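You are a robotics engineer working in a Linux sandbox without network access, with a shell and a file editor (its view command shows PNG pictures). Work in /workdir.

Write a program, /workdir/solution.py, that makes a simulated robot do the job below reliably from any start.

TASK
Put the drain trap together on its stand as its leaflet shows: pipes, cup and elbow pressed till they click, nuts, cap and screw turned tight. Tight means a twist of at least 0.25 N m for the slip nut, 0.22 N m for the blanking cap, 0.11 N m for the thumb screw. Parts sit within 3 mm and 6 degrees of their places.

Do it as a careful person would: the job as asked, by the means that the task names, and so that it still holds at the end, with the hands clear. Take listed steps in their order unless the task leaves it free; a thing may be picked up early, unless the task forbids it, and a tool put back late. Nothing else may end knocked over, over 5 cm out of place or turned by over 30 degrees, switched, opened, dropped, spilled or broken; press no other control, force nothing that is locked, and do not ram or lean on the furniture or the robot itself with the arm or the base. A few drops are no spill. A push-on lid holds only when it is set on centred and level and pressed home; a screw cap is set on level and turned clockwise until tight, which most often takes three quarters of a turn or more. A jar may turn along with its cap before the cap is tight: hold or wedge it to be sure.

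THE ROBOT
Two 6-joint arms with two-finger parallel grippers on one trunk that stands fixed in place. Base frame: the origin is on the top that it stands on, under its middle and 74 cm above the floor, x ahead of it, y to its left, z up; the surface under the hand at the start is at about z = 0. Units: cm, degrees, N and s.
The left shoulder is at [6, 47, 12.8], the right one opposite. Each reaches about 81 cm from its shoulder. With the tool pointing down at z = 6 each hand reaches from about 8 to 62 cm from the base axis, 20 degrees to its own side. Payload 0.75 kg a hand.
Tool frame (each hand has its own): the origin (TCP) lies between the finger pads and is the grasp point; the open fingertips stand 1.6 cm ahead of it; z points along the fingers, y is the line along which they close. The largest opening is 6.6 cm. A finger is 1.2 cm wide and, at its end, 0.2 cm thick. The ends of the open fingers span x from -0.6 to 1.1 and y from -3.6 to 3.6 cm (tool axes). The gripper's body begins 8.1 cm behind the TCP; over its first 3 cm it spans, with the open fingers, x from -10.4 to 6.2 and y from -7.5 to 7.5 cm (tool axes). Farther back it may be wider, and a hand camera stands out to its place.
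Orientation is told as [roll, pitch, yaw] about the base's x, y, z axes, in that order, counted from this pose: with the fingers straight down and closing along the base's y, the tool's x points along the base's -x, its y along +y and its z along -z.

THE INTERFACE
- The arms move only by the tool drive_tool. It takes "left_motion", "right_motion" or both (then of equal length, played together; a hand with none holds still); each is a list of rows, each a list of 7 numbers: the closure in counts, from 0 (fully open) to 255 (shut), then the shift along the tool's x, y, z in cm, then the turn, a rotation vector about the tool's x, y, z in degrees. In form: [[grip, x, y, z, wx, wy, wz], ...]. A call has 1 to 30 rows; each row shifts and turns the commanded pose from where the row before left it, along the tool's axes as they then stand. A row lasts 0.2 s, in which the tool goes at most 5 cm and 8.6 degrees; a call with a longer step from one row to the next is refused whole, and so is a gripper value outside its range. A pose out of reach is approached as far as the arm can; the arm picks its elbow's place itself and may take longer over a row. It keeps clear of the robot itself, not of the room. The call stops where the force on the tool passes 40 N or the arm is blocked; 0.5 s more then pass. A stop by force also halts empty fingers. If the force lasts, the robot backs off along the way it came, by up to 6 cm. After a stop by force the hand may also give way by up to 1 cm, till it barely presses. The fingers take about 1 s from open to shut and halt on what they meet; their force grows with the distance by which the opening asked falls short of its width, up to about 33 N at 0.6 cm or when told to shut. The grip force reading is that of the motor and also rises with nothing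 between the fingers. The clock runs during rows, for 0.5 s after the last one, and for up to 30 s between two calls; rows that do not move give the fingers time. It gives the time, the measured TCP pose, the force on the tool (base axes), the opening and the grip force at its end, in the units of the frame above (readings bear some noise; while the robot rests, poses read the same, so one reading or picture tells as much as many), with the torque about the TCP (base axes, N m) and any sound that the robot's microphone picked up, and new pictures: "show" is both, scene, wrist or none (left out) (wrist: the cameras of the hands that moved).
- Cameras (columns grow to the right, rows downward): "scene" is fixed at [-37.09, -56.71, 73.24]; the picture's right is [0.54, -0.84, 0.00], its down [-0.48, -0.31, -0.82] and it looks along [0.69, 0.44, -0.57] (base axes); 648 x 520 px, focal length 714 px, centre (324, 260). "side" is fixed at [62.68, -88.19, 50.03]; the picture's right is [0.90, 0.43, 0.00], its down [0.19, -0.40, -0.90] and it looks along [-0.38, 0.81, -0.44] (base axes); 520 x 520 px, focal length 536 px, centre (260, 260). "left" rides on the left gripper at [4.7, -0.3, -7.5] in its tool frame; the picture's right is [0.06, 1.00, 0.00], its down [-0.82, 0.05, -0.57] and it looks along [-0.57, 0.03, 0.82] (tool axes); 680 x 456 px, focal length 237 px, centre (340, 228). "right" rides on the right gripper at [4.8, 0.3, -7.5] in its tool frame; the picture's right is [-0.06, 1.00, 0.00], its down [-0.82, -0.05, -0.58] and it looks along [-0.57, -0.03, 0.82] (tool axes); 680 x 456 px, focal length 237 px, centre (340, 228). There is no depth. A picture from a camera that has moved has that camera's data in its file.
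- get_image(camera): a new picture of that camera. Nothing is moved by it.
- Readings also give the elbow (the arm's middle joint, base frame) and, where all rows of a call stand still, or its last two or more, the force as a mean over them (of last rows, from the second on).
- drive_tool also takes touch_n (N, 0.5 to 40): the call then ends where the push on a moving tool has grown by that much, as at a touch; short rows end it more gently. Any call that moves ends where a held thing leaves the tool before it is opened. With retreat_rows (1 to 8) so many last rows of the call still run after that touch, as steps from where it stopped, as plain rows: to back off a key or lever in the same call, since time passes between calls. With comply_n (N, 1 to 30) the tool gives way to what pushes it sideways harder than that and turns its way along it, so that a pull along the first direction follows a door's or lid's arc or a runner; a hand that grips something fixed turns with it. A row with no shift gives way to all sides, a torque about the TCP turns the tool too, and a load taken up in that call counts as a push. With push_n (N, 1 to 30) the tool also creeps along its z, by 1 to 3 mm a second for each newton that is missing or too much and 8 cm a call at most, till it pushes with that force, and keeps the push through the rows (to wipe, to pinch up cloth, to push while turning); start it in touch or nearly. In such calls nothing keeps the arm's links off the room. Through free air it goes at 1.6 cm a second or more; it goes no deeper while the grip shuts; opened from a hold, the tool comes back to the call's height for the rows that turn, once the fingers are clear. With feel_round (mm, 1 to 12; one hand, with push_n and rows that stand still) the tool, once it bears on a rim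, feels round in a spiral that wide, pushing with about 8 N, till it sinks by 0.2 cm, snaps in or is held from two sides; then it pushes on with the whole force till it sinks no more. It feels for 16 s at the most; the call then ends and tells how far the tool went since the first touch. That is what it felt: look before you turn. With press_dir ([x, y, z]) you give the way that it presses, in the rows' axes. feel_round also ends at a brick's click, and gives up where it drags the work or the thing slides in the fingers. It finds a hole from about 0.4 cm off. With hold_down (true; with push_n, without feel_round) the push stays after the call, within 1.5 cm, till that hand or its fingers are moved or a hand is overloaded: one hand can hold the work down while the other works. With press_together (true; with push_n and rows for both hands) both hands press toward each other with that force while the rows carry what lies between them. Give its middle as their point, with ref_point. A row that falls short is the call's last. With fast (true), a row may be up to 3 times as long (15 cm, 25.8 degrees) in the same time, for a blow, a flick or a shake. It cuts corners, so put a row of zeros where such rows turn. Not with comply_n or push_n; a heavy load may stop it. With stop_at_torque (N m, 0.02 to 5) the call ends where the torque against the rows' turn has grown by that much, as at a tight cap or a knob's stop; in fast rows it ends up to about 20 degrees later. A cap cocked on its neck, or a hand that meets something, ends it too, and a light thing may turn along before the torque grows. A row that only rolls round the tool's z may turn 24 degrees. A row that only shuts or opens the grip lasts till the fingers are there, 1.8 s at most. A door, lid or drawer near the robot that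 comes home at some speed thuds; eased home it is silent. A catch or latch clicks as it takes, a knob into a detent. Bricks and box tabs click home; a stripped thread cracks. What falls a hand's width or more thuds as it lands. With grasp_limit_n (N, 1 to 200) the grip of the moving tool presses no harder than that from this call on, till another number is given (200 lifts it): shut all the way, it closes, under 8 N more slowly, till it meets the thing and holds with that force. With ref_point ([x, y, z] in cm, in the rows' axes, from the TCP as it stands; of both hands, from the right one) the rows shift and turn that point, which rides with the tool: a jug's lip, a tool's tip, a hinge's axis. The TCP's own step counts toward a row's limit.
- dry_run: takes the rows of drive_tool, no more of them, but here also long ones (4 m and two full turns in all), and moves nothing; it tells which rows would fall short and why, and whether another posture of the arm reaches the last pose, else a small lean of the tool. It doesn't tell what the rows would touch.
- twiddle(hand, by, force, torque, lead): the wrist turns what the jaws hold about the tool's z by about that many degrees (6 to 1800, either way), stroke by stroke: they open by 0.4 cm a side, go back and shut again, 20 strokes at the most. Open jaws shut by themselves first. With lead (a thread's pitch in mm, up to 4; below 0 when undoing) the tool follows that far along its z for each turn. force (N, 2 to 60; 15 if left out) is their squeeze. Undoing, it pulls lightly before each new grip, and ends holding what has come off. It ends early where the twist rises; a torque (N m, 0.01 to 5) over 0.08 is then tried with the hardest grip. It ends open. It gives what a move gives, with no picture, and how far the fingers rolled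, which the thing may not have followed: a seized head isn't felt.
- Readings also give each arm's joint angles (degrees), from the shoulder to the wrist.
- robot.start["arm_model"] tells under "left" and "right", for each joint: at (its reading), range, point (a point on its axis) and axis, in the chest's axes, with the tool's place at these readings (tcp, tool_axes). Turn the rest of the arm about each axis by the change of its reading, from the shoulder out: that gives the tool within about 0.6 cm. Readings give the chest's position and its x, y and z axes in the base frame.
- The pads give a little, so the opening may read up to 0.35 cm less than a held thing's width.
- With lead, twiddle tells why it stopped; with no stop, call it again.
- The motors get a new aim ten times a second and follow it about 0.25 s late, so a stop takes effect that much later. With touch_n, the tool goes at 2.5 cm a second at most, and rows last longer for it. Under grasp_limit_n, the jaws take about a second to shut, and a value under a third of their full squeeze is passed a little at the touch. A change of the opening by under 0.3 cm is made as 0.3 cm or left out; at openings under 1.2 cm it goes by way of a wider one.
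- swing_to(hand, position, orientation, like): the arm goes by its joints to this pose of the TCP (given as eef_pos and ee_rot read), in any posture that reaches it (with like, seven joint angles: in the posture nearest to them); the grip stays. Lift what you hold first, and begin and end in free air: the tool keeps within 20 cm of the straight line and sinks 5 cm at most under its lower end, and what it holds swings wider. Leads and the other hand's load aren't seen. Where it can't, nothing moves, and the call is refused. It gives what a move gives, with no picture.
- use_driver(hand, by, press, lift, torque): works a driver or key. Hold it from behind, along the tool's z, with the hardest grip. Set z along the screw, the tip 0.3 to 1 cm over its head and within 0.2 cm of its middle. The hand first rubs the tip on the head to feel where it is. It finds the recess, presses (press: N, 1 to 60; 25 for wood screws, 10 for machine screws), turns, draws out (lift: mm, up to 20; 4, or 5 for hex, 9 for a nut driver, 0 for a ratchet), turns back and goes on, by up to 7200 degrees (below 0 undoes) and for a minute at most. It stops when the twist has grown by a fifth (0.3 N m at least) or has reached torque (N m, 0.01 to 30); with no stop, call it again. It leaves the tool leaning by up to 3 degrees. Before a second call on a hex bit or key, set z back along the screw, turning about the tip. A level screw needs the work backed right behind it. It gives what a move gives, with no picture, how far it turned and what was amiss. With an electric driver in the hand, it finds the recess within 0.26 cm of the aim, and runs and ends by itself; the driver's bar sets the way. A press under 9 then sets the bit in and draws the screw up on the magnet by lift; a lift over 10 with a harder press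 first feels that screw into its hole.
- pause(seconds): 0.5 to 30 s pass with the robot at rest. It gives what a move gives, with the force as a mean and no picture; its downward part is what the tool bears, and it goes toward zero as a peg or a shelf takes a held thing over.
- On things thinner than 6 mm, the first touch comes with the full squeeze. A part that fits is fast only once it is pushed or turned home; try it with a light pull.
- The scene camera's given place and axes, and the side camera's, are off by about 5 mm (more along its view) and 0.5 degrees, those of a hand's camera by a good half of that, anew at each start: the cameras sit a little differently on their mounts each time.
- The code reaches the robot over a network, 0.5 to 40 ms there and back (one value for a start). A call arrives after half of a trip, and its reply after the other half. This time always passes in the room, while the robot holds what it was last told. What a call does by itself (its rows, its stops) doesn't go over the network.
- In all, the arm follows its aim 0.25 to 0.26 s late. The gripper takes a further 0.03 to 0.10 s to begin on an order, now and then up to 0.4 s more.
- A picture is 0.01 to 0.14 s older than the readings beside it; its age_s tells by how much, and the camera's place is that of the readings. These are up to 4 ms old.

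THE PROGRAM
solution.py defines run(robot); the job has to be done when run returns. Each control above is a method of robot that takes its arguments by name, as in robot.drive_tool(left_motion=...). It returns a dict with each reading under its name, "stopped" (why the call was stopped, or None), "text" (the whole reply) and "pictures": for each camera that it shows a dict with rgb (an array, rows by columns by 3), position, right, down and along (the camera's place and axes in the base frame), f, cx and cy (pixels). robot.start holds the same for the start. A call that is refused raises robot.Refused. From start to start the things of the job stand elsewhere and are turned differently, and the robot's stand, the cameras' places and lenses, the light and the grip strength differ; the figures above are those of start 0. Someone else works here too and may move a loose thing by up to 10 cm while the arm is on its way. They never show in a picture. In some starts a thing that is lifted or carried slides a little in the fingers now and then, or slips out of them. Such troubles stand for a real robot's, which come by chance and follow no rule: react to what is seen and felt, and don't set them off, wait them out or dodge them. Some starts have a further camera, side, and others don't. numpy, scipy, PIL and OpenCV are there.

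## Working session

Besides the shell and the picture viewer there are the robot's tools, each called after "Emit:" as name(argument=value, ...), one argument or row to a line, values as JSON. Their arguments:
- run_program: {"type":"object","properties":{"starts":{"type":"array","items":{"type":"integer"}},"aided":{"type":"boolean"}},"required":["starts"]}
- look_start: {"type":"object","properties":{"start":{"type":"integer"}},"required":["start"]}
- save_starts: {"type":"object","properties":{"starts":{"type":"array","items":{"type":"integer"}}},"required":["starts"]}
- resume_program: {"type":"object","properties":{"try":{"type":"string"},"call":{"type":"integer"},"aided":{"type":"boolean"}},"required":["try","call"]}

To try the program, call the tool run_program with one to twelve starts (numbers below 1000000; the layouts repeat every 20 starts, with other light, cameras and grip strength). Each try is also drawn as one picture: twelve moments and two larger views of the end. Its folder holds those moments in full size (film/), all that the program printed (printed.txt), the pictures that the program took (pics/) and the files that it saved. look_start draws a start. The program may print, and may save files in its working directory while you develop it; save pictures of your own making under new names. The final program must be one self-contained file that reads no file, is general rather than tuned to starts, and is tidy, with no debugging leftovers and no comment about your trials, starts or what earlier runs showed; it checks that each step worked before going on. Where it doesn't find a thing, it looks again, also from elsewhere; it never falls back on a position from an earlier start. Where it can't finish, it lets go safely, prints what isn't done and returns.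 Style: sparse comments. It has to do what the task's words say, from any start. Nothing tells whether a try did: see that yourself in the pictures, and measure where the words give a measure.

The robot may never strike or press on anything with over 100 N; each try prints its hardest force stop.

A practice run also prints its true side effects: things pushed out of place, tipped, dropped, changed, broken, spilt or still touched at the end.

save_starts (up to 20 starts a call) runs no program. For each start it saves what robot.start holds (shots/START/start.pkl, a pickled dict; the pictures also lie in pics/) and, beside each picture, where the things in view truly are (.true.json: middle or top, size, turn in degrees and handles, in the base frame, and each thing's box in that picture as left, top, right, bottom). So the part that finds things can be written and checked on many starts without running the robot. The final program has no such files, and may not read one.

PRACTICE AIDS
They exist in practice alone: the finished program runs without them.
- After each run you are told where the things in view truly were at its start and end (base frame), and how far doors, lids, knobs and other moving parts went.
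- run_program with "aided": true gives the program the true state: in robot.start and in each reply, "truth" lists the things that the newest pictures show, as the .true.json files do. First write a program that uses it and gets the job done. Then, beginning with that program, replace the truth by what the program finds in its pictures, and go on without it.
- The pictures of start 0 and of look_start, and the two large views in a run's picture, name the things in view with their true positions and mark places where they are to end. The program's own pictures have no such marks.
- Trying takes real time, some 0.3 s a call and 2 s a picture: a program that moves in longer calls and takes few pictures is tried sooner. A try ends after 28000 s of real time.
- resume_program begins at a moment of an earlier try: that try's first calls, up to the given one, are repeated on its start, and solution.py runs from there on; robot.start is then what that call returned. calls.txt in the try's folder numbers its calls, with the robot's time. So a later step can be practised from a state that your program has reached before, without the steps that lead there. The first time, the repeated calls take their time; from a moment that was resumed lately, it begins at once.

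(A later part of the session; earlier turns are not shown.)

```bash
cd /workdir && ls && wc -l src/*.py dev/*.py && ls runs
```

```text
dev
pics
runs
shots
show_true.py
solution.py
src
start0
v
   104 src/a_geom.py
   176 src/b_shapes.py
   183 src/c_fit.py
    57 src/d_hand.py
    53 src/e_kin.py
    95 src/f_parts.py
   208 src/g_arm.py
   130 src/h_cell.py
    57 src/i_find.py
   120 src/j_plan.py
    98 src/k_handle.py
   103 src/l_fit.py
    21 dev/c1.py
    14 dev/ck.py
    23 dev/dr.py
    18 dev/dr2.py
    97 dev/dv.py
    13 dev/e1.py
    29 dev/e2.py
    21 dev/e3.py
    34 dev/e4.py
    39 dev/e5.py
    32 dev/fing.py
    49 dev/fing2.py
    23 dev/g1.py
     9 dev/h1.py
   104 dev/harness.py
    12 dev/kin.py
    32 dev/lib0.py
     4 dev/m1.py
    36 dev/mock.py
    14 dev/mont.py
    13 dev/mv.py
    21 dev/mv2.py
    13 dev/o1.py
    15 dev/o2.py
     8 dev/o3.py
    21 dev/p1.py
    57 dev/p2.py
    29 dev/sv.py
    21 dev/t1.py
    21 dev/w1.py
    39 dev/w2.py
    10 dev/w3.py
    37 dev/w4.py
    23 dev/w5.py
     7 dev/w6.py
    20 dev/x1.py
    34 dev/x2.py
    10 dev/x3.py
    25 dev/x4.py
    14 dev/x5.py
  2446 total
002_start0
003_start3
004_start11
004_start13
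004_start3
004_start7
005_start3
005_start7
006_start3
006_start7
007_start3
007_start7
008_start7
009_start7
010_start3
010_start7
011_start7
012_start0
012_start12
012_start7
013_start7
014_start7
015_start7
016_start7
017_start7
018_start7
```

```bash
cd /workdir && cat src/a_geom.py src/b_shapes.py src/c_fit.py
```

```text
"""Assembles the drain trap on its stand in the order of its leaflet. Units: cm, radians, N."""
import math
import os

for _name in ("OMP_NUM_THREADS", "OPENBLAS_NUM_THREADS"):
    os.environ.setdefault(_name, "1")

import cv2
import numpy as np
from scipy.spatial import ConvexHull

cv2.setNumThreads(1)
DEG = math.pi / 180
EX, EY, EZ = np.eye(3)
HANDS = ("left", "right")


class Trouble(Exception):
    """A step did not work; the caller may try again."""


# ---------------------------------------------------------------- geometry

def norm(v):
    return float(np.linalg.norm(v))


def unit(v):
    return np.asarray(v, float) / max(norm(v), 1e-12)


def cross(a, b):
    return np.array([a[1] * b[2] - a[2] * b[1], a[2] * b[0] - a[0] * b[2], a[0] * b[1] - a[1] * b[0]])


def angle(a, b):
    return math.atan2(norm(cross(a, b)), float(np.dot(a, b)))


def wrap(a):
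    return (a + math.pi) % (2 * math.pi) - math.pi


def rot(v):
    return cv2.Rodrigues(np.asarray(v, float))[0]


def rotvec(R):
    v = np.array([R[2, 1] - R[1, 2], R[0, 2] - R[2, 0], R[1, 0] - R[0, 1]]) / 2
    c = (np.trace(R) - 1) / 2
    if c < -0.9:
        return cv2.Rodrigues(np.ascontiguousarray(R))[0].ravel()
    return unit(v) * math.atan2(norm(v), c)


def align(a, b):
    """The least rotation that takes direction a to direction b."""
    axis = cross(a, b)
    if norm(axis) < 1e-9:
        axis = cross(a, EX if abs(a[0]) < 0.8 else EY)
    return rot(unit(axis) * angle(a, b))


def pose(p=(0, 0, 0), R=None):
    T = np.eye(4)
    T[:3, 3] = p
    if R is not None:
        T[:3, :3] = R
    return T


def inv(T):
    return pose(-T[:3, :3].T @ T[:3, 3], T[:3, :3].T)


def apply(T, X):
    return np.asarray(X, float) @ T[:3, :3].T + T[:3, 3]


def shifted(T, v):
    return pose(T[:3, 3] + v, T[:3, :3])


def twist(d, centre):
    """The motion that turns by d[3:] about centre and shifts by d[:3]."""
    R = rot(d[3:])
    return pose(centre + d[:3] - R @ centre, R)


def untwist(T, centre):
    return np.r_[apply(T, centre) - centre, rotvec(T[:3, :3])]


def apart(A, B):
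    return norm(A[:3, 3] - B[:3, 3]), norm(rotvec(A[:3, :3].T @ B[:3, :3]))


def spread(shift, turn, R=None):
    """A pose covariance from deviations (cm and degrees) along the axes R."""
    C = np.diag(np.r_[np.ones(3) * shift, np.ones(3) * turn * DEG] ** 2)
    if R is not None:
        B = np.kron(np.eye(2), R)
        C = B @ C @ B.T
    return C


# ---------------------------------------------------------------- shapes

class Lathe:
    """A turned solid about z. Its outline lists (radius, height[, edge weight]), outside going up."""

    def __init__(self, outline, at=None):
        self.at = np.eye(4) if at is None else at
        self.weight = np.array([p[2] if len(p) > 2 else 1.0 for p in outline])
        self.a = np.array([p[:2] for p in outline], float)
        self.b = np.roll(self.a, -1, 0)
        d = self.b - self.a
        self.normal = np.c_[d[:, 1], -d[:, 0]] / np.linalg.norm(d, axis=1)[:, None]
        self.out = self.normal + np.roll(self.normal, 1, 0)
        self.real = np.maximum(self.a[:, 0], self.b[:, 0]) > 0
        a, d = self.a[self.real], d[self.real]
        dz = np.where(np.abs(d[:, 1]) < 1e-3, 1e-3, d[:, 1])
        self.slope = d[:, 0] / dz
        self.base = a[:, 0] - self.slope * a[:, 1]
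        self.low, self.high = np.minimum(a[:, 1], a[:, 1] + dz), np.maximum(a[:, 1], a[:, 1] + dz)
        self.centre = np.array([0, 0, (self.a[:, 1].min() + self.a[:, 1].max()) / 2])
        self.radius = np.hypot(self.a[:, 0], self.a[:, 1] - self.centre[2]).max() + 0.01

    def hit(self, o, d):
        k, r = self.slope, self.base + self.slope * o[2]
        dz = d[:, 2:]
        A = (d[:, :1] ** 2 + d[:, 1:2] ** 2) - (k * dz) ** 2 + 1e-12
        B = (d[:, :1] * o[0] + d[:, 1:2] * o[1]) - k * r * dz
        D = B * B - A * (o[0] ** 2 + o[1] ** 2 - r * r)
        root = np.sqrt(np.maximum(D, 0))
        best = np.full(len(d), np.inf)
        for t in ((-B - root) / A, (root - B) / A):
            z = o[2] + t * dz
            best = np.minimum(best, np.where((D > 0) & (t > 0) & (z >= self.low) & (z <= self.high), t, np.inf).min(1))
        return best

    def distance(self, P):
        a, d = self.a[self.real], (self.b - self.a)[self.real]
        r, z = np.hypot(P[:, :1], P[:, 1:2]) - a[:, 0], P[:, 2:] - a[:, 1]
        s = np.clip((r * d[:, 0] + z * d[:, 1]) / (d * d).sum(1), 0, 1)
        inside = (((z < 0) != (z < d[:, 1])) & (r < z * self.slope)).sum(1) % 2
        return np.sqrt(((r - s * d[:, 0]) ** 2 + (z - s * d[:, 1]) ** 2).min(1)) * (1 - 2 * inside)

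    def skin(self, step):
        points = []
        for a, b, n in zip(self.a, self.b, self.normal):
            count = int(norm(b - a) / step) + 1 if n[0] > 0.5 else 1
            for r, z in a + np.arange(count)[:, None] / count * (b - a):
                th = np.linspace(0, 2 * math.pi, max(int(2 * math.pi * r / step), 1), endpoint=False)
                points.append(np.c_[r * np.cos(th), r * np.sin(th), z + 0 * th])
        return apply(self.at, np.concatenate(points))

    def edges(self, eye, step):
        """Points, tangents, outward nudges and weights of the rims and of the outline seen from eye."""
        parts = []
        for (r, z), out, w in zip(self.a, self.out, self.weight):
            if r > 0 and w > 0:
                n = int(min(max(2 * math.pi * r / step, 10), 72))
                th = np.arange(n) * (2 * math.pi / n)
                c, s, one = np.cos(th), np.sin(th), np.ones(n)
                parts.append(np.stack([r * c, r * s, z * one, -s, c, 0 * one, out[0] * c, out[0] * s, out[1] * one, w * one], 1))
        rho, facing = max(math.hypot(eye[0], eye[1]), 1e-6), math.atan2(eye[1], eye[0])
        for a, b, n in zip(self.a, self.b, self.normal):
            length = math.hypot(*(b - a))
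            if n[0] < 0.2 or length < 0.5 * step or a[0] + b[0] == 0:
                continue
            c = (a[0] - n[1] * (eye[2] - a[1]) / n[0]) / rho
            if abs(c) < 1:
                m = int(min(max(length / step, 1), 30))
                rz = a + ((np.arange(m) + 0.5) / m)[:, None] * (b - a)
                t = (b - a) / length
                for th in (facing - math.acos(c), facing + math.acos(c)):
                    c1, s1 = math.cos(th), math.sin(th)
                    rest = np.tile([t[0] * c1, t[0] * s1, t[1], n[0] * c1, n[0] * s1, n[1], 1.0], (m, 1))
                    parts.append(np.column_stack([rz[:, 0] * c1, rz[:, 0] * s1, rz[:, 1], rest]))
        return np.concatenate(parts) if parts else np.zeros((0, 10))


class Box:
    """A block between two corners; top, foot and sides weight its edges."""

    def __init__(self, low, high, top=1.0, foot=0.5, sides=0.0, at=None):
        self.at = np.eye(4) if at is None else at
        self.low, self.high = np.array(low, float), np.array(high, float)
        self.weights = top, foot, sides
        self.centre = (self.low + self.high) / 2
        self.radius = norm(self.high - self.low) / 2 + 0.01

    def hit(self, o, d):
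        d = np.where(np.abs(d) < 1e-9, 1e-9, d)
        a, b = (self.low - o) / d, (self.high - o) / d
        near, far = np.minimum(a, b).max(1), np.maximum(a, b).min(1)
        return np.where((near < far) & (near > 0), near, np.inf)

    def distance(self, P):
        d = np.maximum(self.low - P, P - self.high)
        return np.linalg.norm(np.maximum(d, 0), axis=1) + np.minimum(d.max(1), 0)

    def edges(self, eye, step):
        half, parts = (self.high - self.low) / 2, []
        for i, j, k in ((0, 1, 2), (1, 0, 2), (2, 0, 1)):
            n = int(min(max(half[i] / step, 2), 60))
            for sj in (-1, 1):
                for sk in (-1, 1):
                    w = self.weights[2 if i == 2 else 0 if sk > 0 else 1]
                    if w > 0:
                        e = np.zeros((n, 10))
                        e[:, i] = half[i] * ((np.arange(n) + 0.5) * 2 / n - 1)
                        e[:, j], e[:, k] = sj * half[j], sk * half[k]
                        e[:, :3] += self.centre
                        e[:, 3 + i], e[:, 6 + j], e[:, 6 + k], e[:, 9] = 1, sj, sk, w
                        parts.append(e)
        return np.concatenate(parts) if parts else np.zeros((0, 10))


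class Hull:
    """The convex solid round some points."""

    def __init__(self, points):
        self.at, self.centre = np.eye(4), np.mean(points, 0)
        self.radius = np.linalg.norm(points - self.centre, axis=1).max() + 0.01
        self.planes = np.unique(ConvexHull(points).equations.round(3), axis=0)

    def hit(self, o, d):
        closing = d @ self.planes[:, :3].T
        t = -(self.planes[:, :3] @ o + self.planes[:, 3]) / np.where(np.abs(closing) < 1e-9, 1e-9, closing)
        near, far = np.where(closing < 0, t, -np.inf).max(1), np.where(closing >= 0, t, np.inf).min(1)
        return np.where((near < far) & (near > 0), near, np.inf)

    def distance(self, P):
        return (P @ self.planes[:, :3].T + self.planes[:, 3]).max(1)


def rod(a, b, r, w=0.0):
    a, b = np.array(a, float), np.array(b, float)
    n = norm(b - a)
    return Lathe([(0, 0), (r, 0, w), (r, n, w), (0, n)], pose(a, align(EZ, b - a)))


def place(shapes, T):
    return [(s, T @ s.at) for s in shapes]


def cast(solids, eye, d):
    """For rays eye + t * d, the least t at which each meets one of the placed shapes."""
    t = np.full(len(d), np.inf)
    dd = np.einsum("ij,ij->i", d, d)
    for shape, T in solids:
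        c = T[:3, :3] @ shape.centre + T[:3, 3] - eye
        near = np.flatnonzero(c @ c - (d @ c) ** 2 / dd < shape.radius ** 2)
        if len(near):
            t[near] = np.minimum(t[near], shape.hit((eye - T[:3, 3]) @ T[:3, :3], d[near] @ T[:3, :3]))
    return t


def clearance(solids, P, radii=0.0, far=2.0):
    """For sets of balls P (sets, balls, 3), each set's least distance to the placed shapes, up to far."""
    flat = P.reshape(-1, 3)
    r = np.broadcast_to(radii, P.shape[:-1]).ravel()
    best, square, reach = np.full(len(flat), far), np.einsum("ij,ij->i", flat, flat), r + far
    for shape, T in solids:
        c = T[:3, :3] @ shape.centre + T[:3, 3]
        near = np.flatnonzero(square - 2 * flat @ c + c @ c < (shape.radius + reach) ** 2)
        if len(near):
            best[near] = np.minimum(best[near], shape.distance((flat[near] - T[:3, 3]) @ T[:3, :3]) - r[near])
    return best.reshape(P.shape[:-1]).min(-1)


def spread_over(T, X):
    """Points X (m, 3) under each of the poses T (n, 4, 4)."""
    return X @ np.swapaxes(T[:, :3, :3], 1, 2) + T[:, None, :3, 3]


def place_all(solids, T):
    return [(shape, T @ at) for shape, at in solids]


# ---------------------------------------------------------------- pictures and edge fitting

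class View:
    """One picture with its camera's pose T; free marks the pixels that no finger covers."""

    def __init__(self, picture, T=None):
        self.rgb = picture["rgb"]
        self.f, self.c = picture["f"], np.array([picture["cx"], picture["cy"]]) - 0.5
        if T is None:
            u, _, vt = np.linalg.svd(np.column_stack([picture[k] for k in ("right", "down", "along")]))
            T = pose(picture["position"], u @ vt)
        self.T = T
        self.free = np.zeros(self.rgb.shape[:2], np.uint8)
        self.free[2:-2, 2:-2] = 1
        self._tensor = self._maps = None

    @property
    def eye(self):
        return self.T[:3, 3]

    def project(self, X):
        P = (np.asarray(X) - self.eye) @ self.T[:3, :3]
        return P[..., :2] / np.maximum(P[..., 2:], 0.3) * self.f + self.c, P[..., 2]

    def rays(self, uv):
        uv = np.asarray(uv, float)
        return np.concatenate([(uv - self.c) / self.f, np.ones(uv.shape[:-1] + (1,))], -1) @ self.T[:3, :3].T

    def on_level(self, uv, z):
        d = self.rays(uv)
        return self.eye + d * (z - self.eye[2]) / np.minimum(d[..., 2:], -1e-3)

    def look_up(self, image, uv):
        ij = np.clip(np.rint(uv).astype(int), 0, [image.shape[1] - 1, image.shape[0] - 1])
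        return image[ij[..., 1], ij[..., 0]]

    def tensor(self):
        if self._tensor is None:
            img = cv2.GaussianBlur(np.sqrt(self.rgb.astype(np.float32) + 40) * 26, (0, 0), 0.6)
            gx, gy = (cv2.Scharr(img, -1, i, 1 - i, scale=1 / 32) for i in (1, 0))
            mean = np.full((1, 3), 1 / 3, np.float32)
            self._tensor = cv2.merge([cv2.transform(a * b, mean) for a, b in ((gx, gx), (gx, gy), (gy, gy))])
        return self._tensor

    def maps(self):
        """Half-size maps of how near an edge of each of eight directions is."""
        if self._maps is None:
            J = self.tensor()
            a, b = J[..., 0] - J[..., 2], 2 * J[..., 1]
            size = np.sqrt(a * a + b * b)
            ridge = size > 0.75 * cv2.dilate(size, np.ones((3, 3), np.uint8))
            strength = (size / (size + 40) * ridge * self.free).astype(np.float32)
            a, b = a / (size + 1e-6), b / (size + 1e-6)
            maps = []
            for k in range(8):
                m = strength * np.clip(3 * (a * math.cos(k * math.pi / 4) + b * math.sin(k * math.pi / 4)) - 1.8, 0, 1)
                m = cv2.dilate(m, np.ones((3, 3), np.uint8))[::2, ::2]
                maps.append(np.maximum(m, 0.6 * cv2.dilate(m, np.ones((3, 3), np.uint8))))
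            self._maps = np.array(maps)
        return self._maps

    def lighten(self):
        self._tensor = self._maps = None

    def edges(self, solids, blockers=(), step=3.0):
        """The visible edge points of placed shapes: places, tangents and weights."""
        found = []
        for shape, T in solids:
            eye = (self.eye - T[:3, 3]) @ T[:3, :3]
            e = shape.edges(eye, step * max(norm(eye - shape.centre), 6) / self.f)
            e[:, :9] = (e[:, :9].reshape(-1, 3) @ T[:3, :3].T).reshape(-1, 9)
            e[:, :3] += T[:3, 3]
            found.append(e)
        e = np.concatenate(found)
        uv, depth = self.project(e[:, :3])
        e = e[(depth > 2) & (self.look_up(self.free, uv) > 0)]
        e = e[cast(list(solids) + list(blockers), self.eye, e[:, :3] + 0.012 * e[:, 6:9] - self.eye) > 0.999]
        return e[:, :3], e[:, 3:6], e[:, 9]

    def lines(self, X, tangent, centre):
        """Pixels, edge normals, and how the pixels move with a twist about centre."""
        uv, depth = self.project(X)
        R = self.T[:3, :3]
        G = (R.T[None, :2] * self.f - (uv - self.c)[:, :, None] * R[:, 2]) / depth[:, None, None]
        t = np.einsum("nij,nj->ni", G, tangent)
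        n = np.c_[-t[:, 1], t[:, 0]] / (np.linalg.norm(t, axis=1)[:, None] + 1e-9)
        return uv, n, np.concatenate([G, np.cross((X - centre)[:, None], G)], 2)

    def peaks(self, uv, n, reach):
        """Offsets and strengths of the four best edges along each normal."""
        d = np.arange(-reach - 1, reach + 2, dtype=np.float32)
        at = (uv[:, None] + d[:, None] * n[:, None]).astype(np.float32)
        J = cv2.remap(self.tensor(), at, None, cv2.INTER_LINEAR, borderMode=cv2.BORDER_REPLICATE)
        nx, ny = n[:, :1], n[:, 1:]
        across = J[..., 0] * nx * nx + 2 * J[..., 1] * nx * ny + J[..., 2] * ny * ny
        g = np.sqrt(np.maximum(across, 0))
        clean = np.maximum(3 * across - 2 * (J[..., 0] + J[..., 2]), 0)[:, 1:-1]
        a, b, c = g[:, :-2], g[:, 1:-1], g[:, 2:]
        strength = ((b >= a) & (b > c)) * clean / (clean + 25) * (0.6 + 0.4 * clean / (clean + 300))
        strength = strength * cv2.remap(self.free, at, None, cv2.INTER_NEAREST)[:, 1:-1]
        offset = d[1:-1] + np.clip(0.5 * (c - a) / np.maximum(2 * b - a - c, 1e-6), -0.5, 0.5)
        best = np.argsort(-strength, 1)[:, :4]
        return np.take_along_axis(offset, best, 1), np.take_along_axis(strength, best, 1)


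class Fit:
    def __init__(self, T, C=None, score=0.0, count=0, cost=0.0):
        self.T, self.C, self.score, self.count, self.cost = T, C, score, count, cost


def refine(views, edges_of, T, C, start=None, reach=6, rounds=3):
    """Moves a model from start till its edges lie on the pictures'; (T, C) is what was known before."""
    centre, info = T[:3, 3].copy(), np.linalg.inv(C)
    now = T if start is None else start
    fit = Fit(now, C)
    for left in range(rounds, 0, -1):
        rows = []
        for view in views:
            X, tangent, w = edges_of(view, now)
            if len(X):
                uv, n, G = view.lines(X, tangent, centre)
                rows.append((np.einsum("ni,nij->nj", n, G), w, *view.peaks(uv, n, 3 + (reach if left > 1 else 0))))
        if not rows:
            return Fit(now, C)
        J, w, offset, strength = (np.concatenate(a) for a in zip(*rows))
        gone, d = untwist(now @ inv(T), centre), np.zeros(6)
        widest = max(0.5 * reach * (left - 1) / max(rounds - 1, 1), 1.0)
        for sigma in np.geomspace(widest, max(0.5 * widest, 0.7), 5):
            r = offset - (J @ d)[:, None]
            like = strength * np.exp(-0.5 * (r / sigma) ** 2)
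            share = like / (0.15 + like.sum(1, keepdims=True)) * (w / (2.0 * sigma ** 2 + 1.0))[:, None]
            H = info + (J * share.sum(1)[:, None]).T @ J
            d = np.linalg.solve(H, J.T @ (share * offset).sum(1) - info @ gone)
        now = twist(d, centre) @ now
        match = (strength * np.exp(-0.5 * (offset - (J @ d)[:, None]) ** 2)).max(1)
        fit = Fit(now, np.linalg.inv(H), float(match @ w / w.sum()), float(w.sum()), float((gone + d) @ info @ (gone + d)))
    return fit


def search(views, edges_of, T, C, tries=1500, keep=3, reach=4):
    """Like refine, for a model that may lie many pixels off: samples the uncertainty first."""
    centre, rng = T[:3, 3], np.random.default_rng(0)
    root, tables = np.linalg.cholesky(C), []
    for view in views:
        X, tangent, w = edges_of(view, T)
        if len(X):
            k = np.linspace(0, len(X) - 1, min(len(X), 220)).astype(int)
            uv, n, G = view.lines(X[k], tangent[k], centre)
            way = np.rint(np.arctan2(n[:, 1], n[:, 0]) * 8 / math.pi).astype(int) % 8
            tables.append((view.maps(), way, (uv / 2 + 0.5).astype(np.float32), (G @ root / 2).astype(np.float32),
                           w[k] * len(X) / len(k)))
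    if not tables:
        return Fit(T, C)
    total = sum(t[4].sum() for t in tables)

    def merit(Z):
        value = 0
        for maps, way, uv, G, w in tables:
            ij = ((G.reshape(-1, 6) @ Z.T.astype(np.float32)).reshape(len(G), 2, -1) + uv[:, :, None]).astype(np.int32)
            value = value + w @ maps[way[:, None], np.clip(ij[:, 1], 0, maps.shape[1] - 1), np.clip(ij[:, 0], 0, maps.shape[2] - 1)]
        return value / total - 0.004 * (Z * Z).sum(1)

    G = np.concatenate([t[3] for t in tables]).reshape(-1, 6)
    value, vectors = np.linalg.eigh(G.T @ G * 2 / len(G))
    pixels = 2 * np.sqrt(np.maximum(value, 1e-9))
    Z = rng.normal(size=(tries, 6)) * np.where(pixels > 2.5, 1.2, 0) @ vectors.T
    Z[0] = 0
    for jitter in (3.0, 2.0, 1.2):
        Z = Z[np.argsort(-merit(Z))[:40]]
        steps = rng.normal(size=(400, 6)) * np.minimum(jitter / pixels, 0.5) @ vectors.T
        Z = np.r_[Z, np.repeat(Z, 10, 0) + steps]
    chosen = []
    for z in Z[np.argsort(-merit(Z))[:120]]:
        if len(chosen) < keep and all(norm((z - other) @ vectors * pixels) > 3.5 for other in chosen):
            chosen.append(z)
    fits = [refine(views, edges_of, T, C, twist(root @ z, centre) @ T, reach) for z in chosen]
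    return max(fits, key=lambda fit: fit.score - 0.003 * fit.cost)


def edges_for(shapes, blockers=(), step=3.0):
    return lambda view, T: view.edges(place(shapes, T), blockers, step)
```

```bash
cd /workdir && cat src/d_hand.py src/e_kin.py src/f_parts.py
```

```text
# ---------------------------------------------------------------- the hand

# Points of one finger in tool axes, with y counted outward from its gripping face.
FINGER_EDGES = np.array([[(0.67, 0, 1.555), (0.0, 0, 1.535)], [(-0.18, 0.017, 1.26), (-2.37, 0.63, -4.77)],
                         [(0.96, -0.03, 1.49), (1.81, 1.84, -2.73)]])
FINGER_HULL = np.array([(0.85, 0, 1.58), (-0.15, 0, 1.55), (-2.7, 0.7, -5.7), (2.25, 2.4, -4.0), (1.95, 0.55, -3.85),
                        (2.55, 0.6, -5.9), (2.5, 7, -4.8), (-2.7, 7, -6.5)])


def finger_points(points, gap, side):
    return (points + [0, gap / 2, 0]) * [1, side, 1]


def finger_edges(view, T):
    X, tangent = [], []
    for side in (-1, 1):
        for (a, b), n in zip(finger_points(FINGER_EDGES, view.gap, side), (10, 40, 30)):
            X.append(np.linspace(a, b, n))
            tangent.append(np.tile(unit(b - a), (n, 1)))
    X = np.concatenate(X)
    return apply(T, X), np.concatenate(tangent) @ T[:3, :3].T, np.ones(len(X))


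def hand_view(picture, mount, tool, gap):
    view = View(picture, mount)
    for side in (-1, 1):
        hull = cv2.convexHull(np.rint(view.project(finger_points(FINGER_HULL, gap, side))[0]).astype(np.int32))
        cv2.fillConvexPoly(view.free, hull, 0)
        cv2.polylines(view.free, [hull], True, 0, 5)
    view.T = tool @ mount
    return view


# Sections of a finger: z, least and most x, least and most y.
SECTIONS = np.array([(1.56, -0.2, 0.85, 0, 0.2), (0.8, -0.45, 1.05, 0.03, 0.55), (0, -0.65, 1.25, 0.1, 0.85), (-1, -1, 1.45, 0.2, 1.3),
                     (-2, -1.4, 1.65, 0.3, 1.75), (-3.2, -1.8, 2.0, 0.4, 2.25), (-4.7, -2.4, 2.55, 0.55, 2.6), (-6.6, -2.4, 2.4, 0.55, 2.6)])
FINGER = np.array([(x, y, s[0]) for s in SECTIONS for x, y in ((s[1], s[3]), (s[2], s[3]), (s[1], s[4]), (s[2], s[4]),
                                                               ((s[1] + s[2]) / 2, s[4]))])
FINGER_SOLIDS = {side: Hull(FINGER * [1, side, 1]) for side in (-1, 1)}
BODY_SOLIDS = [Box((-2.3, -7.6, -10.6), (2.3, 7.6, -7.6)), Box((-3.6, -2.6, -22), (2.6, 2.6, -10.6)), Box((2.3, -0.8, -9.3), (6.3, 0.8, -7.2)),
               Box((-12.3, -2.3, -15), (-3.6, 2.3, -9.9))]
BODY_BALLS = np.array([(x, y, -9.1, 2.0) for x in (-0.7, 0.7) for y in (-6.2, -4, -2, 0, 2, 4, 6.2)] + [
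    (-9.2, 0, -12.4, 3.7), (-4.5, 0, -12.5, 2.4), (5.2, 0, -8.2, 1.3), (3.3, 0, -8.5, 1.1), (-0.7, 0, -12.5, 3.3), (0, 0, -16.5, 3.6),
    (0, 0, -20, 4.2)])


def hand_balls(gap):
    """Centres and radii, with a margin, of balls that cover the hand."""
    margin = 0.08 + 0.06 * (1.56 - FINGER[:, 2])
    return (np.vstack([finger_points(FINGER, gap, -1), finger_points(FINGER, gap, 1), BODY_BALLS[:, :3]]),
            np.r_[margin, margin, BODY_BALLS[:, 3] + 0.5])


def hand_solids(T, gap):
    return place(BODY_SOLIDS, T) + [(solid, T @ pose((0, side * gap / 2, 0))) for side, solid in FINGER_SOLIDS.items()]


# ---------------------------------------------------------------- arm kinematics

UPPER, FORE, WRIST = np.array([5.955, 0, 30.0]), 30.0, 19.98
LIMITS = np.array([(-75, 75), (-100, 68), (20, 138), (-170, 170), (-102, 123), (-171, 171)]) * DEG
DOWN = np.diag([-1.0, 1.0, -1.0])


def turns(axis, a):
    """Rotation matrices about one coordinate axis for an array of angles."""
    a = np.asarray(a, float)
    R = np.zeros(a.shape + (3, 3))
    i, j = (axis + 1) % 3, (axis + 2) % 3
    R[..., axis, axis] = 1
    R[..., i, i] = R[..., j, j] = np.cos(a)
    R[..., j, i] = np.sin(a)
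    R[..., i, j] = -R[..., j, i]
    return R


def chain(shoulder, q):
    """Tool poses, elbows, wrists and joint axes for joint angles q (..., 6)."""
    q = np.asarray(q, float)
    pan = turns(2, q[..., 0])
    fore = pan @ turns(1, q[..., 1] + q[..., 2])
    rolled = fore @ turns(2, q[..., 3])
    R = rolled @ turns(1, q[..., 4]) @ turns(2, q[..., 5])
    elbow = shoulder + pan @ turns(1, q[..., 1]) @ UPPER
    wrist = elbow + FORE * fore[..., 2]
    T = np.zeros(q.shape[:-1] + (4, 4))
    T[..., :3, :3], T[..., :3, 3], T[..., 3, 3] = R, wrist + WRIST * R[..., 2], 1
    axes = np.stack([pan[..., 2], pan[..., 1], pan[..., 1], fore[..., 2], rolled[..., 1], R[..., 2]], -2)
    return T, elbow, wrist, axes


def jacobian(shoulder, q):
    T, elbow, wrist, axes = chain(shoulder, q)
    levers = T[:3, 3] - np.array([shoulder, shoulder, elbow, wrist, wrist, wrist])
    return np.c_[np.cross(axes, levers), axes].T


def solve(shoulder, T, flip=False):
    """Joint angles for tool poses T (..., 4, 4); beyond reach the elbow comes out under its limit."""
    w = T[..., :3, 3] - WRIST * T[..., :3, 2] - shoulder
    r, upper, lean = np.hypot(w[..., 0], w[..., 1]), norm(UPPER), math.atan2(UPPER[0], UPPER[2])
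    bend = np.arccos(np.clip((r * r + w[..., 2] ** 2 - upper ** 2 - FORE ** 2) / (2 * upper * FORE), -1, 1))
    q0 = np.arctan2(w[..., 1], w[..., 0])
    q1 = np.arctan2(r, w[..., 2]) - np.arctan2(FORE * np.sin(bend), upper + FORE * np.cos(bend)) - lean
    R = np.swapaxes(turns(2, q0) @ turns(1, q1 + bend + lean), -1, -2) @ T[..., :3, :3]
    s = -1 if flip else 1
    return np.stack([q0, q1, bend + lean, np.arctan2(s * R[..., 1, 2], s * R[..., 0, 2]),
                     s * np.arccos(np.clip(R[..., 2, 2], -1, 1)), np.arctan2(s * R[..., 2, 1], -s * R[..., 2, 0])], -1)


# ---------------------------------------------------------------- the stand and the parts

BOARD_TOP = 0.9
INLET, OUTLET, BRANCH = np.array([0, 1.07, 10.95]), np.array([0, -7.46, 10.95]), np.array([0, 8.59, 9.48])
BOARD = Box((-8, -34, 0), (18, 34, BOARD_TOP), 1, 0.3)
PLATE = Box((-5, -12, BOARD_TOP), (5, 12, 1.88), 1, 0.5)
SOCKET = [(0, -3.6, 0), (2.08, -3.6, 0), (2.08, -2.0, 0), (2.17, -2.0, 0.3), (2.17, -0.14), (2.06, 0, 0.4), (1.8, 0, 0.4),
          (1.64, -0.15), (1.64, -2.0, 0.4), (0, -2.0)]
SPOUT = [(0, -2.8, 0), (1.28, -2.8, 0), (1.28, -1.3, 0), (1.37, -1.25, 0), (1.37, -0.3, 0.3), (1.26, 0), (0.66, 0, 0.5),
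         (0.66, 0.12, 0), (0.55, 0.23, 0.5), (0, 0.23)]
BEND = [(0, (INLET[1] + OUTLET[1]) / 2 + 4.265 * math.cos(a), 8.3 - 4.265 * math.sin(a)) for a in np.linspace(0, math.pi, 5)]
PIPEWORK = ([rod(a, b, 2.0) for a, b in zip(BEND, BEND[1:])] + [rod((0, 1, 5.6), (0, 9.4, 5.0), 1.2), rod((0, 8.6, 5), (0, 8.6, 7), 1.2),
            Box((-1.2, 7.2, 1.9), (1.2, 9.2, 4.2)), Box((-2.3, -4.6, 1.9), (2.3, -1.8, 3.6))])
MOUTHS = [Lathe(SOCKET, pose(INLET)), Lathe(SOCKET, pose(OUTLET)), Lathe(SPOUT, pose(BRANCH))]
HOLDER = Lathe([(0, 0.9, 0), (0.98, 0.9, 0.3), (0.98, 2.2, 0.5), (0, 2.2)], pose((13.55, 0.05, 0)))
PEGS = [shape for y, r, bar in ((28, 1.5, 2.1), (-28, 1.5, 2.1), (20, 1.85, 2.9), (-20, 0.6, 1.35))
        for shape in (rod((-3.5, y, 0.9), (-3.5, y, 2.15), r), Box((-4.1, y - bar, 0.9), (-2.9, y + bar, 1.8)))]
LEAFLETS = Box((0, -64, -3), (12, 64, 29.8), at=pose((25.1, 0, 0), turns(1, math.atan(0.5))))
BASKET = Box((-10.2, -71, 0), (21.4, -44, 8.5))
TABLE, WALL = Box((-60, -120, -9), (60, 120, 0)), Box((-60, 64, 0), (60, 90, 120))
LANDMARKS = place([BOARD, PLATE, HOLDER] + MOUTHS, np.eye(4))
SCREENS = place(PIPEWORK, np.eye(4))
ROOM = place(PEGS + [TABLE, WALL, LEAFLETS, BASKET, Box((-5, -66, 8), (16, -49, 12))], np.eye(4))


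def ground(P):
    """The height of what bears a loose part, under points P."""
    x, y = P[..., 0], P[..., 1]
    z = np.where((np.abs(x - 5) < 13) & (np.abs(y) < 34), BOARD_TOP, 0)
    return np.maximum(np.where((np.abs(x) < 5) & (np.abs(y) < 12), 1.88, z), (x - 25.1) * 2)


class Part:
    """A part of the trap, with its frame at its middle and z up as it is fitted.

    Its outline and holds count heights from its foot. A hold is (height, width, depth of that spot in the fingers)."""

    def __init__(self, name, colour, kind, outline, holds, seat, lift, start=0.0, torque=0.0):
        self.name, self.colour, self.kind, self.lift, self.start, self.torque = name, colour, kind, lift, start, torque
        self.half = max(p[1] for p in outline) / 2
        self.radius = max(p[0] for p in outline)
        self.shapes = [Lathe(outline, pose((0, 0, -self.half)))]
        self.skin = self.shapes[0].skin(0.9)
        self.seat = pose(np.add(seat, (0, 0, self.half)))
        self.spins = np.arange(24) * 15 * DEG
        self.holds, self.offset, self.lean, self.fussy = holds, 0.15, 50 * DEG, 3.0
        self.T = self.in_hand = None
        self.done = False

    def solids(self, T=None):
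        return place(self.shapes, self.T if T is None else T)


def ring(inner, outer, thick):
    return [(inner, 0, 0.3), (outer, 0, 0.5), (outer, thick), (inner, thick)]


def pipe(length):
    return [(1.12, 0), (1.47, 0, 0.5), (1.6, 0.15, 0.5), (1.6, length - 1.2), (1.34, length - 1.2, 0.5), (1.34, length), (1.12, length)]


def make_parts():
    nut = [(2.23, 0), (2.6, 0), (2.6, 1.97), (1.64, 1.97), (1.64, 1.7, 0.3), (2.23, 1.7, 0)]
    cap = [(0, 1.4), (1.42, 1.4, 0), (1.42, 0), (1.78, 0), (1.78, 1.75, 0.7), (1.65, 1.88, 0.5), (0, 1.88)]
    cup = [(0.33, 1.3, 0), (1.38, 1.3, 0), (1.38, 0), (1.8, 0), (1.8, 2.06, 0.3), (2.67, 2.06), (2.67, 4.0), (1.88, 4.0, 0.3), (1.88, 4.24, 0.5),
           (1.72, 4.24), (1.72, 2.7, 0.5), (0.33, 2.7)]
    flange = [(0.36, 0, 0.3), (1.62, 0), (1.62, 1.3, 0.3), (2.9, 1.3, 0.5), (2.9, 1.5), (2.8, 1.6, 0.5), (1.5, 1.6), (1.42, 1.5, 0.3), (1.42, 0.3, 0.3),
              (0.36, 0.3)]
    dome = [(0, 3.3), (1.1, 3.3, 0), (1.1, 0), (1.43, 0), (1.43, 3.63, 0.5), (1.27, 3.8, 0.7), (0, 3.8)]
    screw = [(0, 0), (0.28, 0), (0.28, 1.05, 0.3), (0.56, 1.05), (0.56, 2.6, 0.3), (0.87, 2.6), (0.87, 4.1), (0, 4.1)]
    elbow = [(0, 1.3), (1.38, 1.3, 0), (1.38, 0), (1.78, 0), (1.78, 3.9, 0.5), (0.9, 4.6, 0.5), (0, 4.6)]
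    up = lambda mouth, z: mouth + z * EZ
    parts = [Part("branch washer", "red", "ring", ring(0.73, 1.27, 0.4), [(0.2, 2.54, 1.1)], BRANCH, 1.5),
             Part("long pipe", "white", "push", pipe(8.2), [(z, 3.2, 0.6) for z in (6.0, 4.6, 3.0, 1.4)], up(INLET, -2), 3.0),
             Part("short pipe", "grey", "push", pipe(6.2), [(z, 3.2, 0.6) for z in (4.0, 2.7, 1.2)], up(OUTLET, -2), 3.0),
             Part("blanking cap", "black", "thread", cap, [(1.05, 3.5, 0.8)], up(BRANCH, -1.0), 2.6, 0.95, 0.22)]
    for mouth, length in ((INLET, 8.2), (OUTLET, 6.2)):
        parts.append(Part("pipe seal", "blue", "ring", ring(1.66, 2.04, 0.6), [(0.3, 4.04, 1.0)], mouth, length - 1, length - 3.1))
    for mouth, length in ((INLET, 8.2), (OUTLET, 6.2)):
        parts.append(Part("slip nut", "white", "thread", nut, [(1.1, 5.1, 0.8)], up(mouth, -1.1), length + 0.1, length - 4.5, 0.25))
    parts += [Part("waste cup", "white", "push", cup, [(3.1, 5.34, 0.7), (1.0, 3.6, 0.7)], up(INLET, 5.0), 2.2),
              Part("outlet elbow", "grey", "push", elbow, [], up(OUTLET, 3.0), 2.2),
              Part("waste gasket", "black", "ring", ring(1.93, 2.86, 0.4), [(0.2, 5.66, 1.1)], up(INLET, 9.0), 1.5),
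              Part("waste flange", "metal", "lay", flange, [(1.45, 5.7, 1.1), (0.5, 3.24, 0.9)], up(INLET, 8.1), 2.5),
              Part("thumb screw", "brass", "thread", screw, [(3.4, 1.74, 0.9), (1.8, 1.12, 1.0)], up(INLET, 7.35), 2.1, 0.6, 0.11),
              Part("strainer dome", "metal", "lay", dome, [(2.8, 2.86, 0.7), (1.2, 2.86, 0.7)], up(INLET, 8.4), 4.0)]
    for k, y in ((0, -20), (4, 28), (5, -28), (10, 20)):
        parts[k].T = pose((-3.5, y, 1.8 + parts[k].half))
    bend = parts[9]
    bend.shapes.append(Lathe([(0, 1, 0), (1.25, 1, 0), (1.25, 3.25), (0.98, 3.25), (0.98, 1.9, 0), (0, 1.9)], pose((0, 0, 2.7 - bend.half), align(EZ, EX))))
    bend.skin = np.vstack([shape.skin(0.9) for shape in bend.shapes])
    bend.seat[:3, :3], bend.spins = turns(2, -math.pi / 2), np.zeros(1)
    return parts
```

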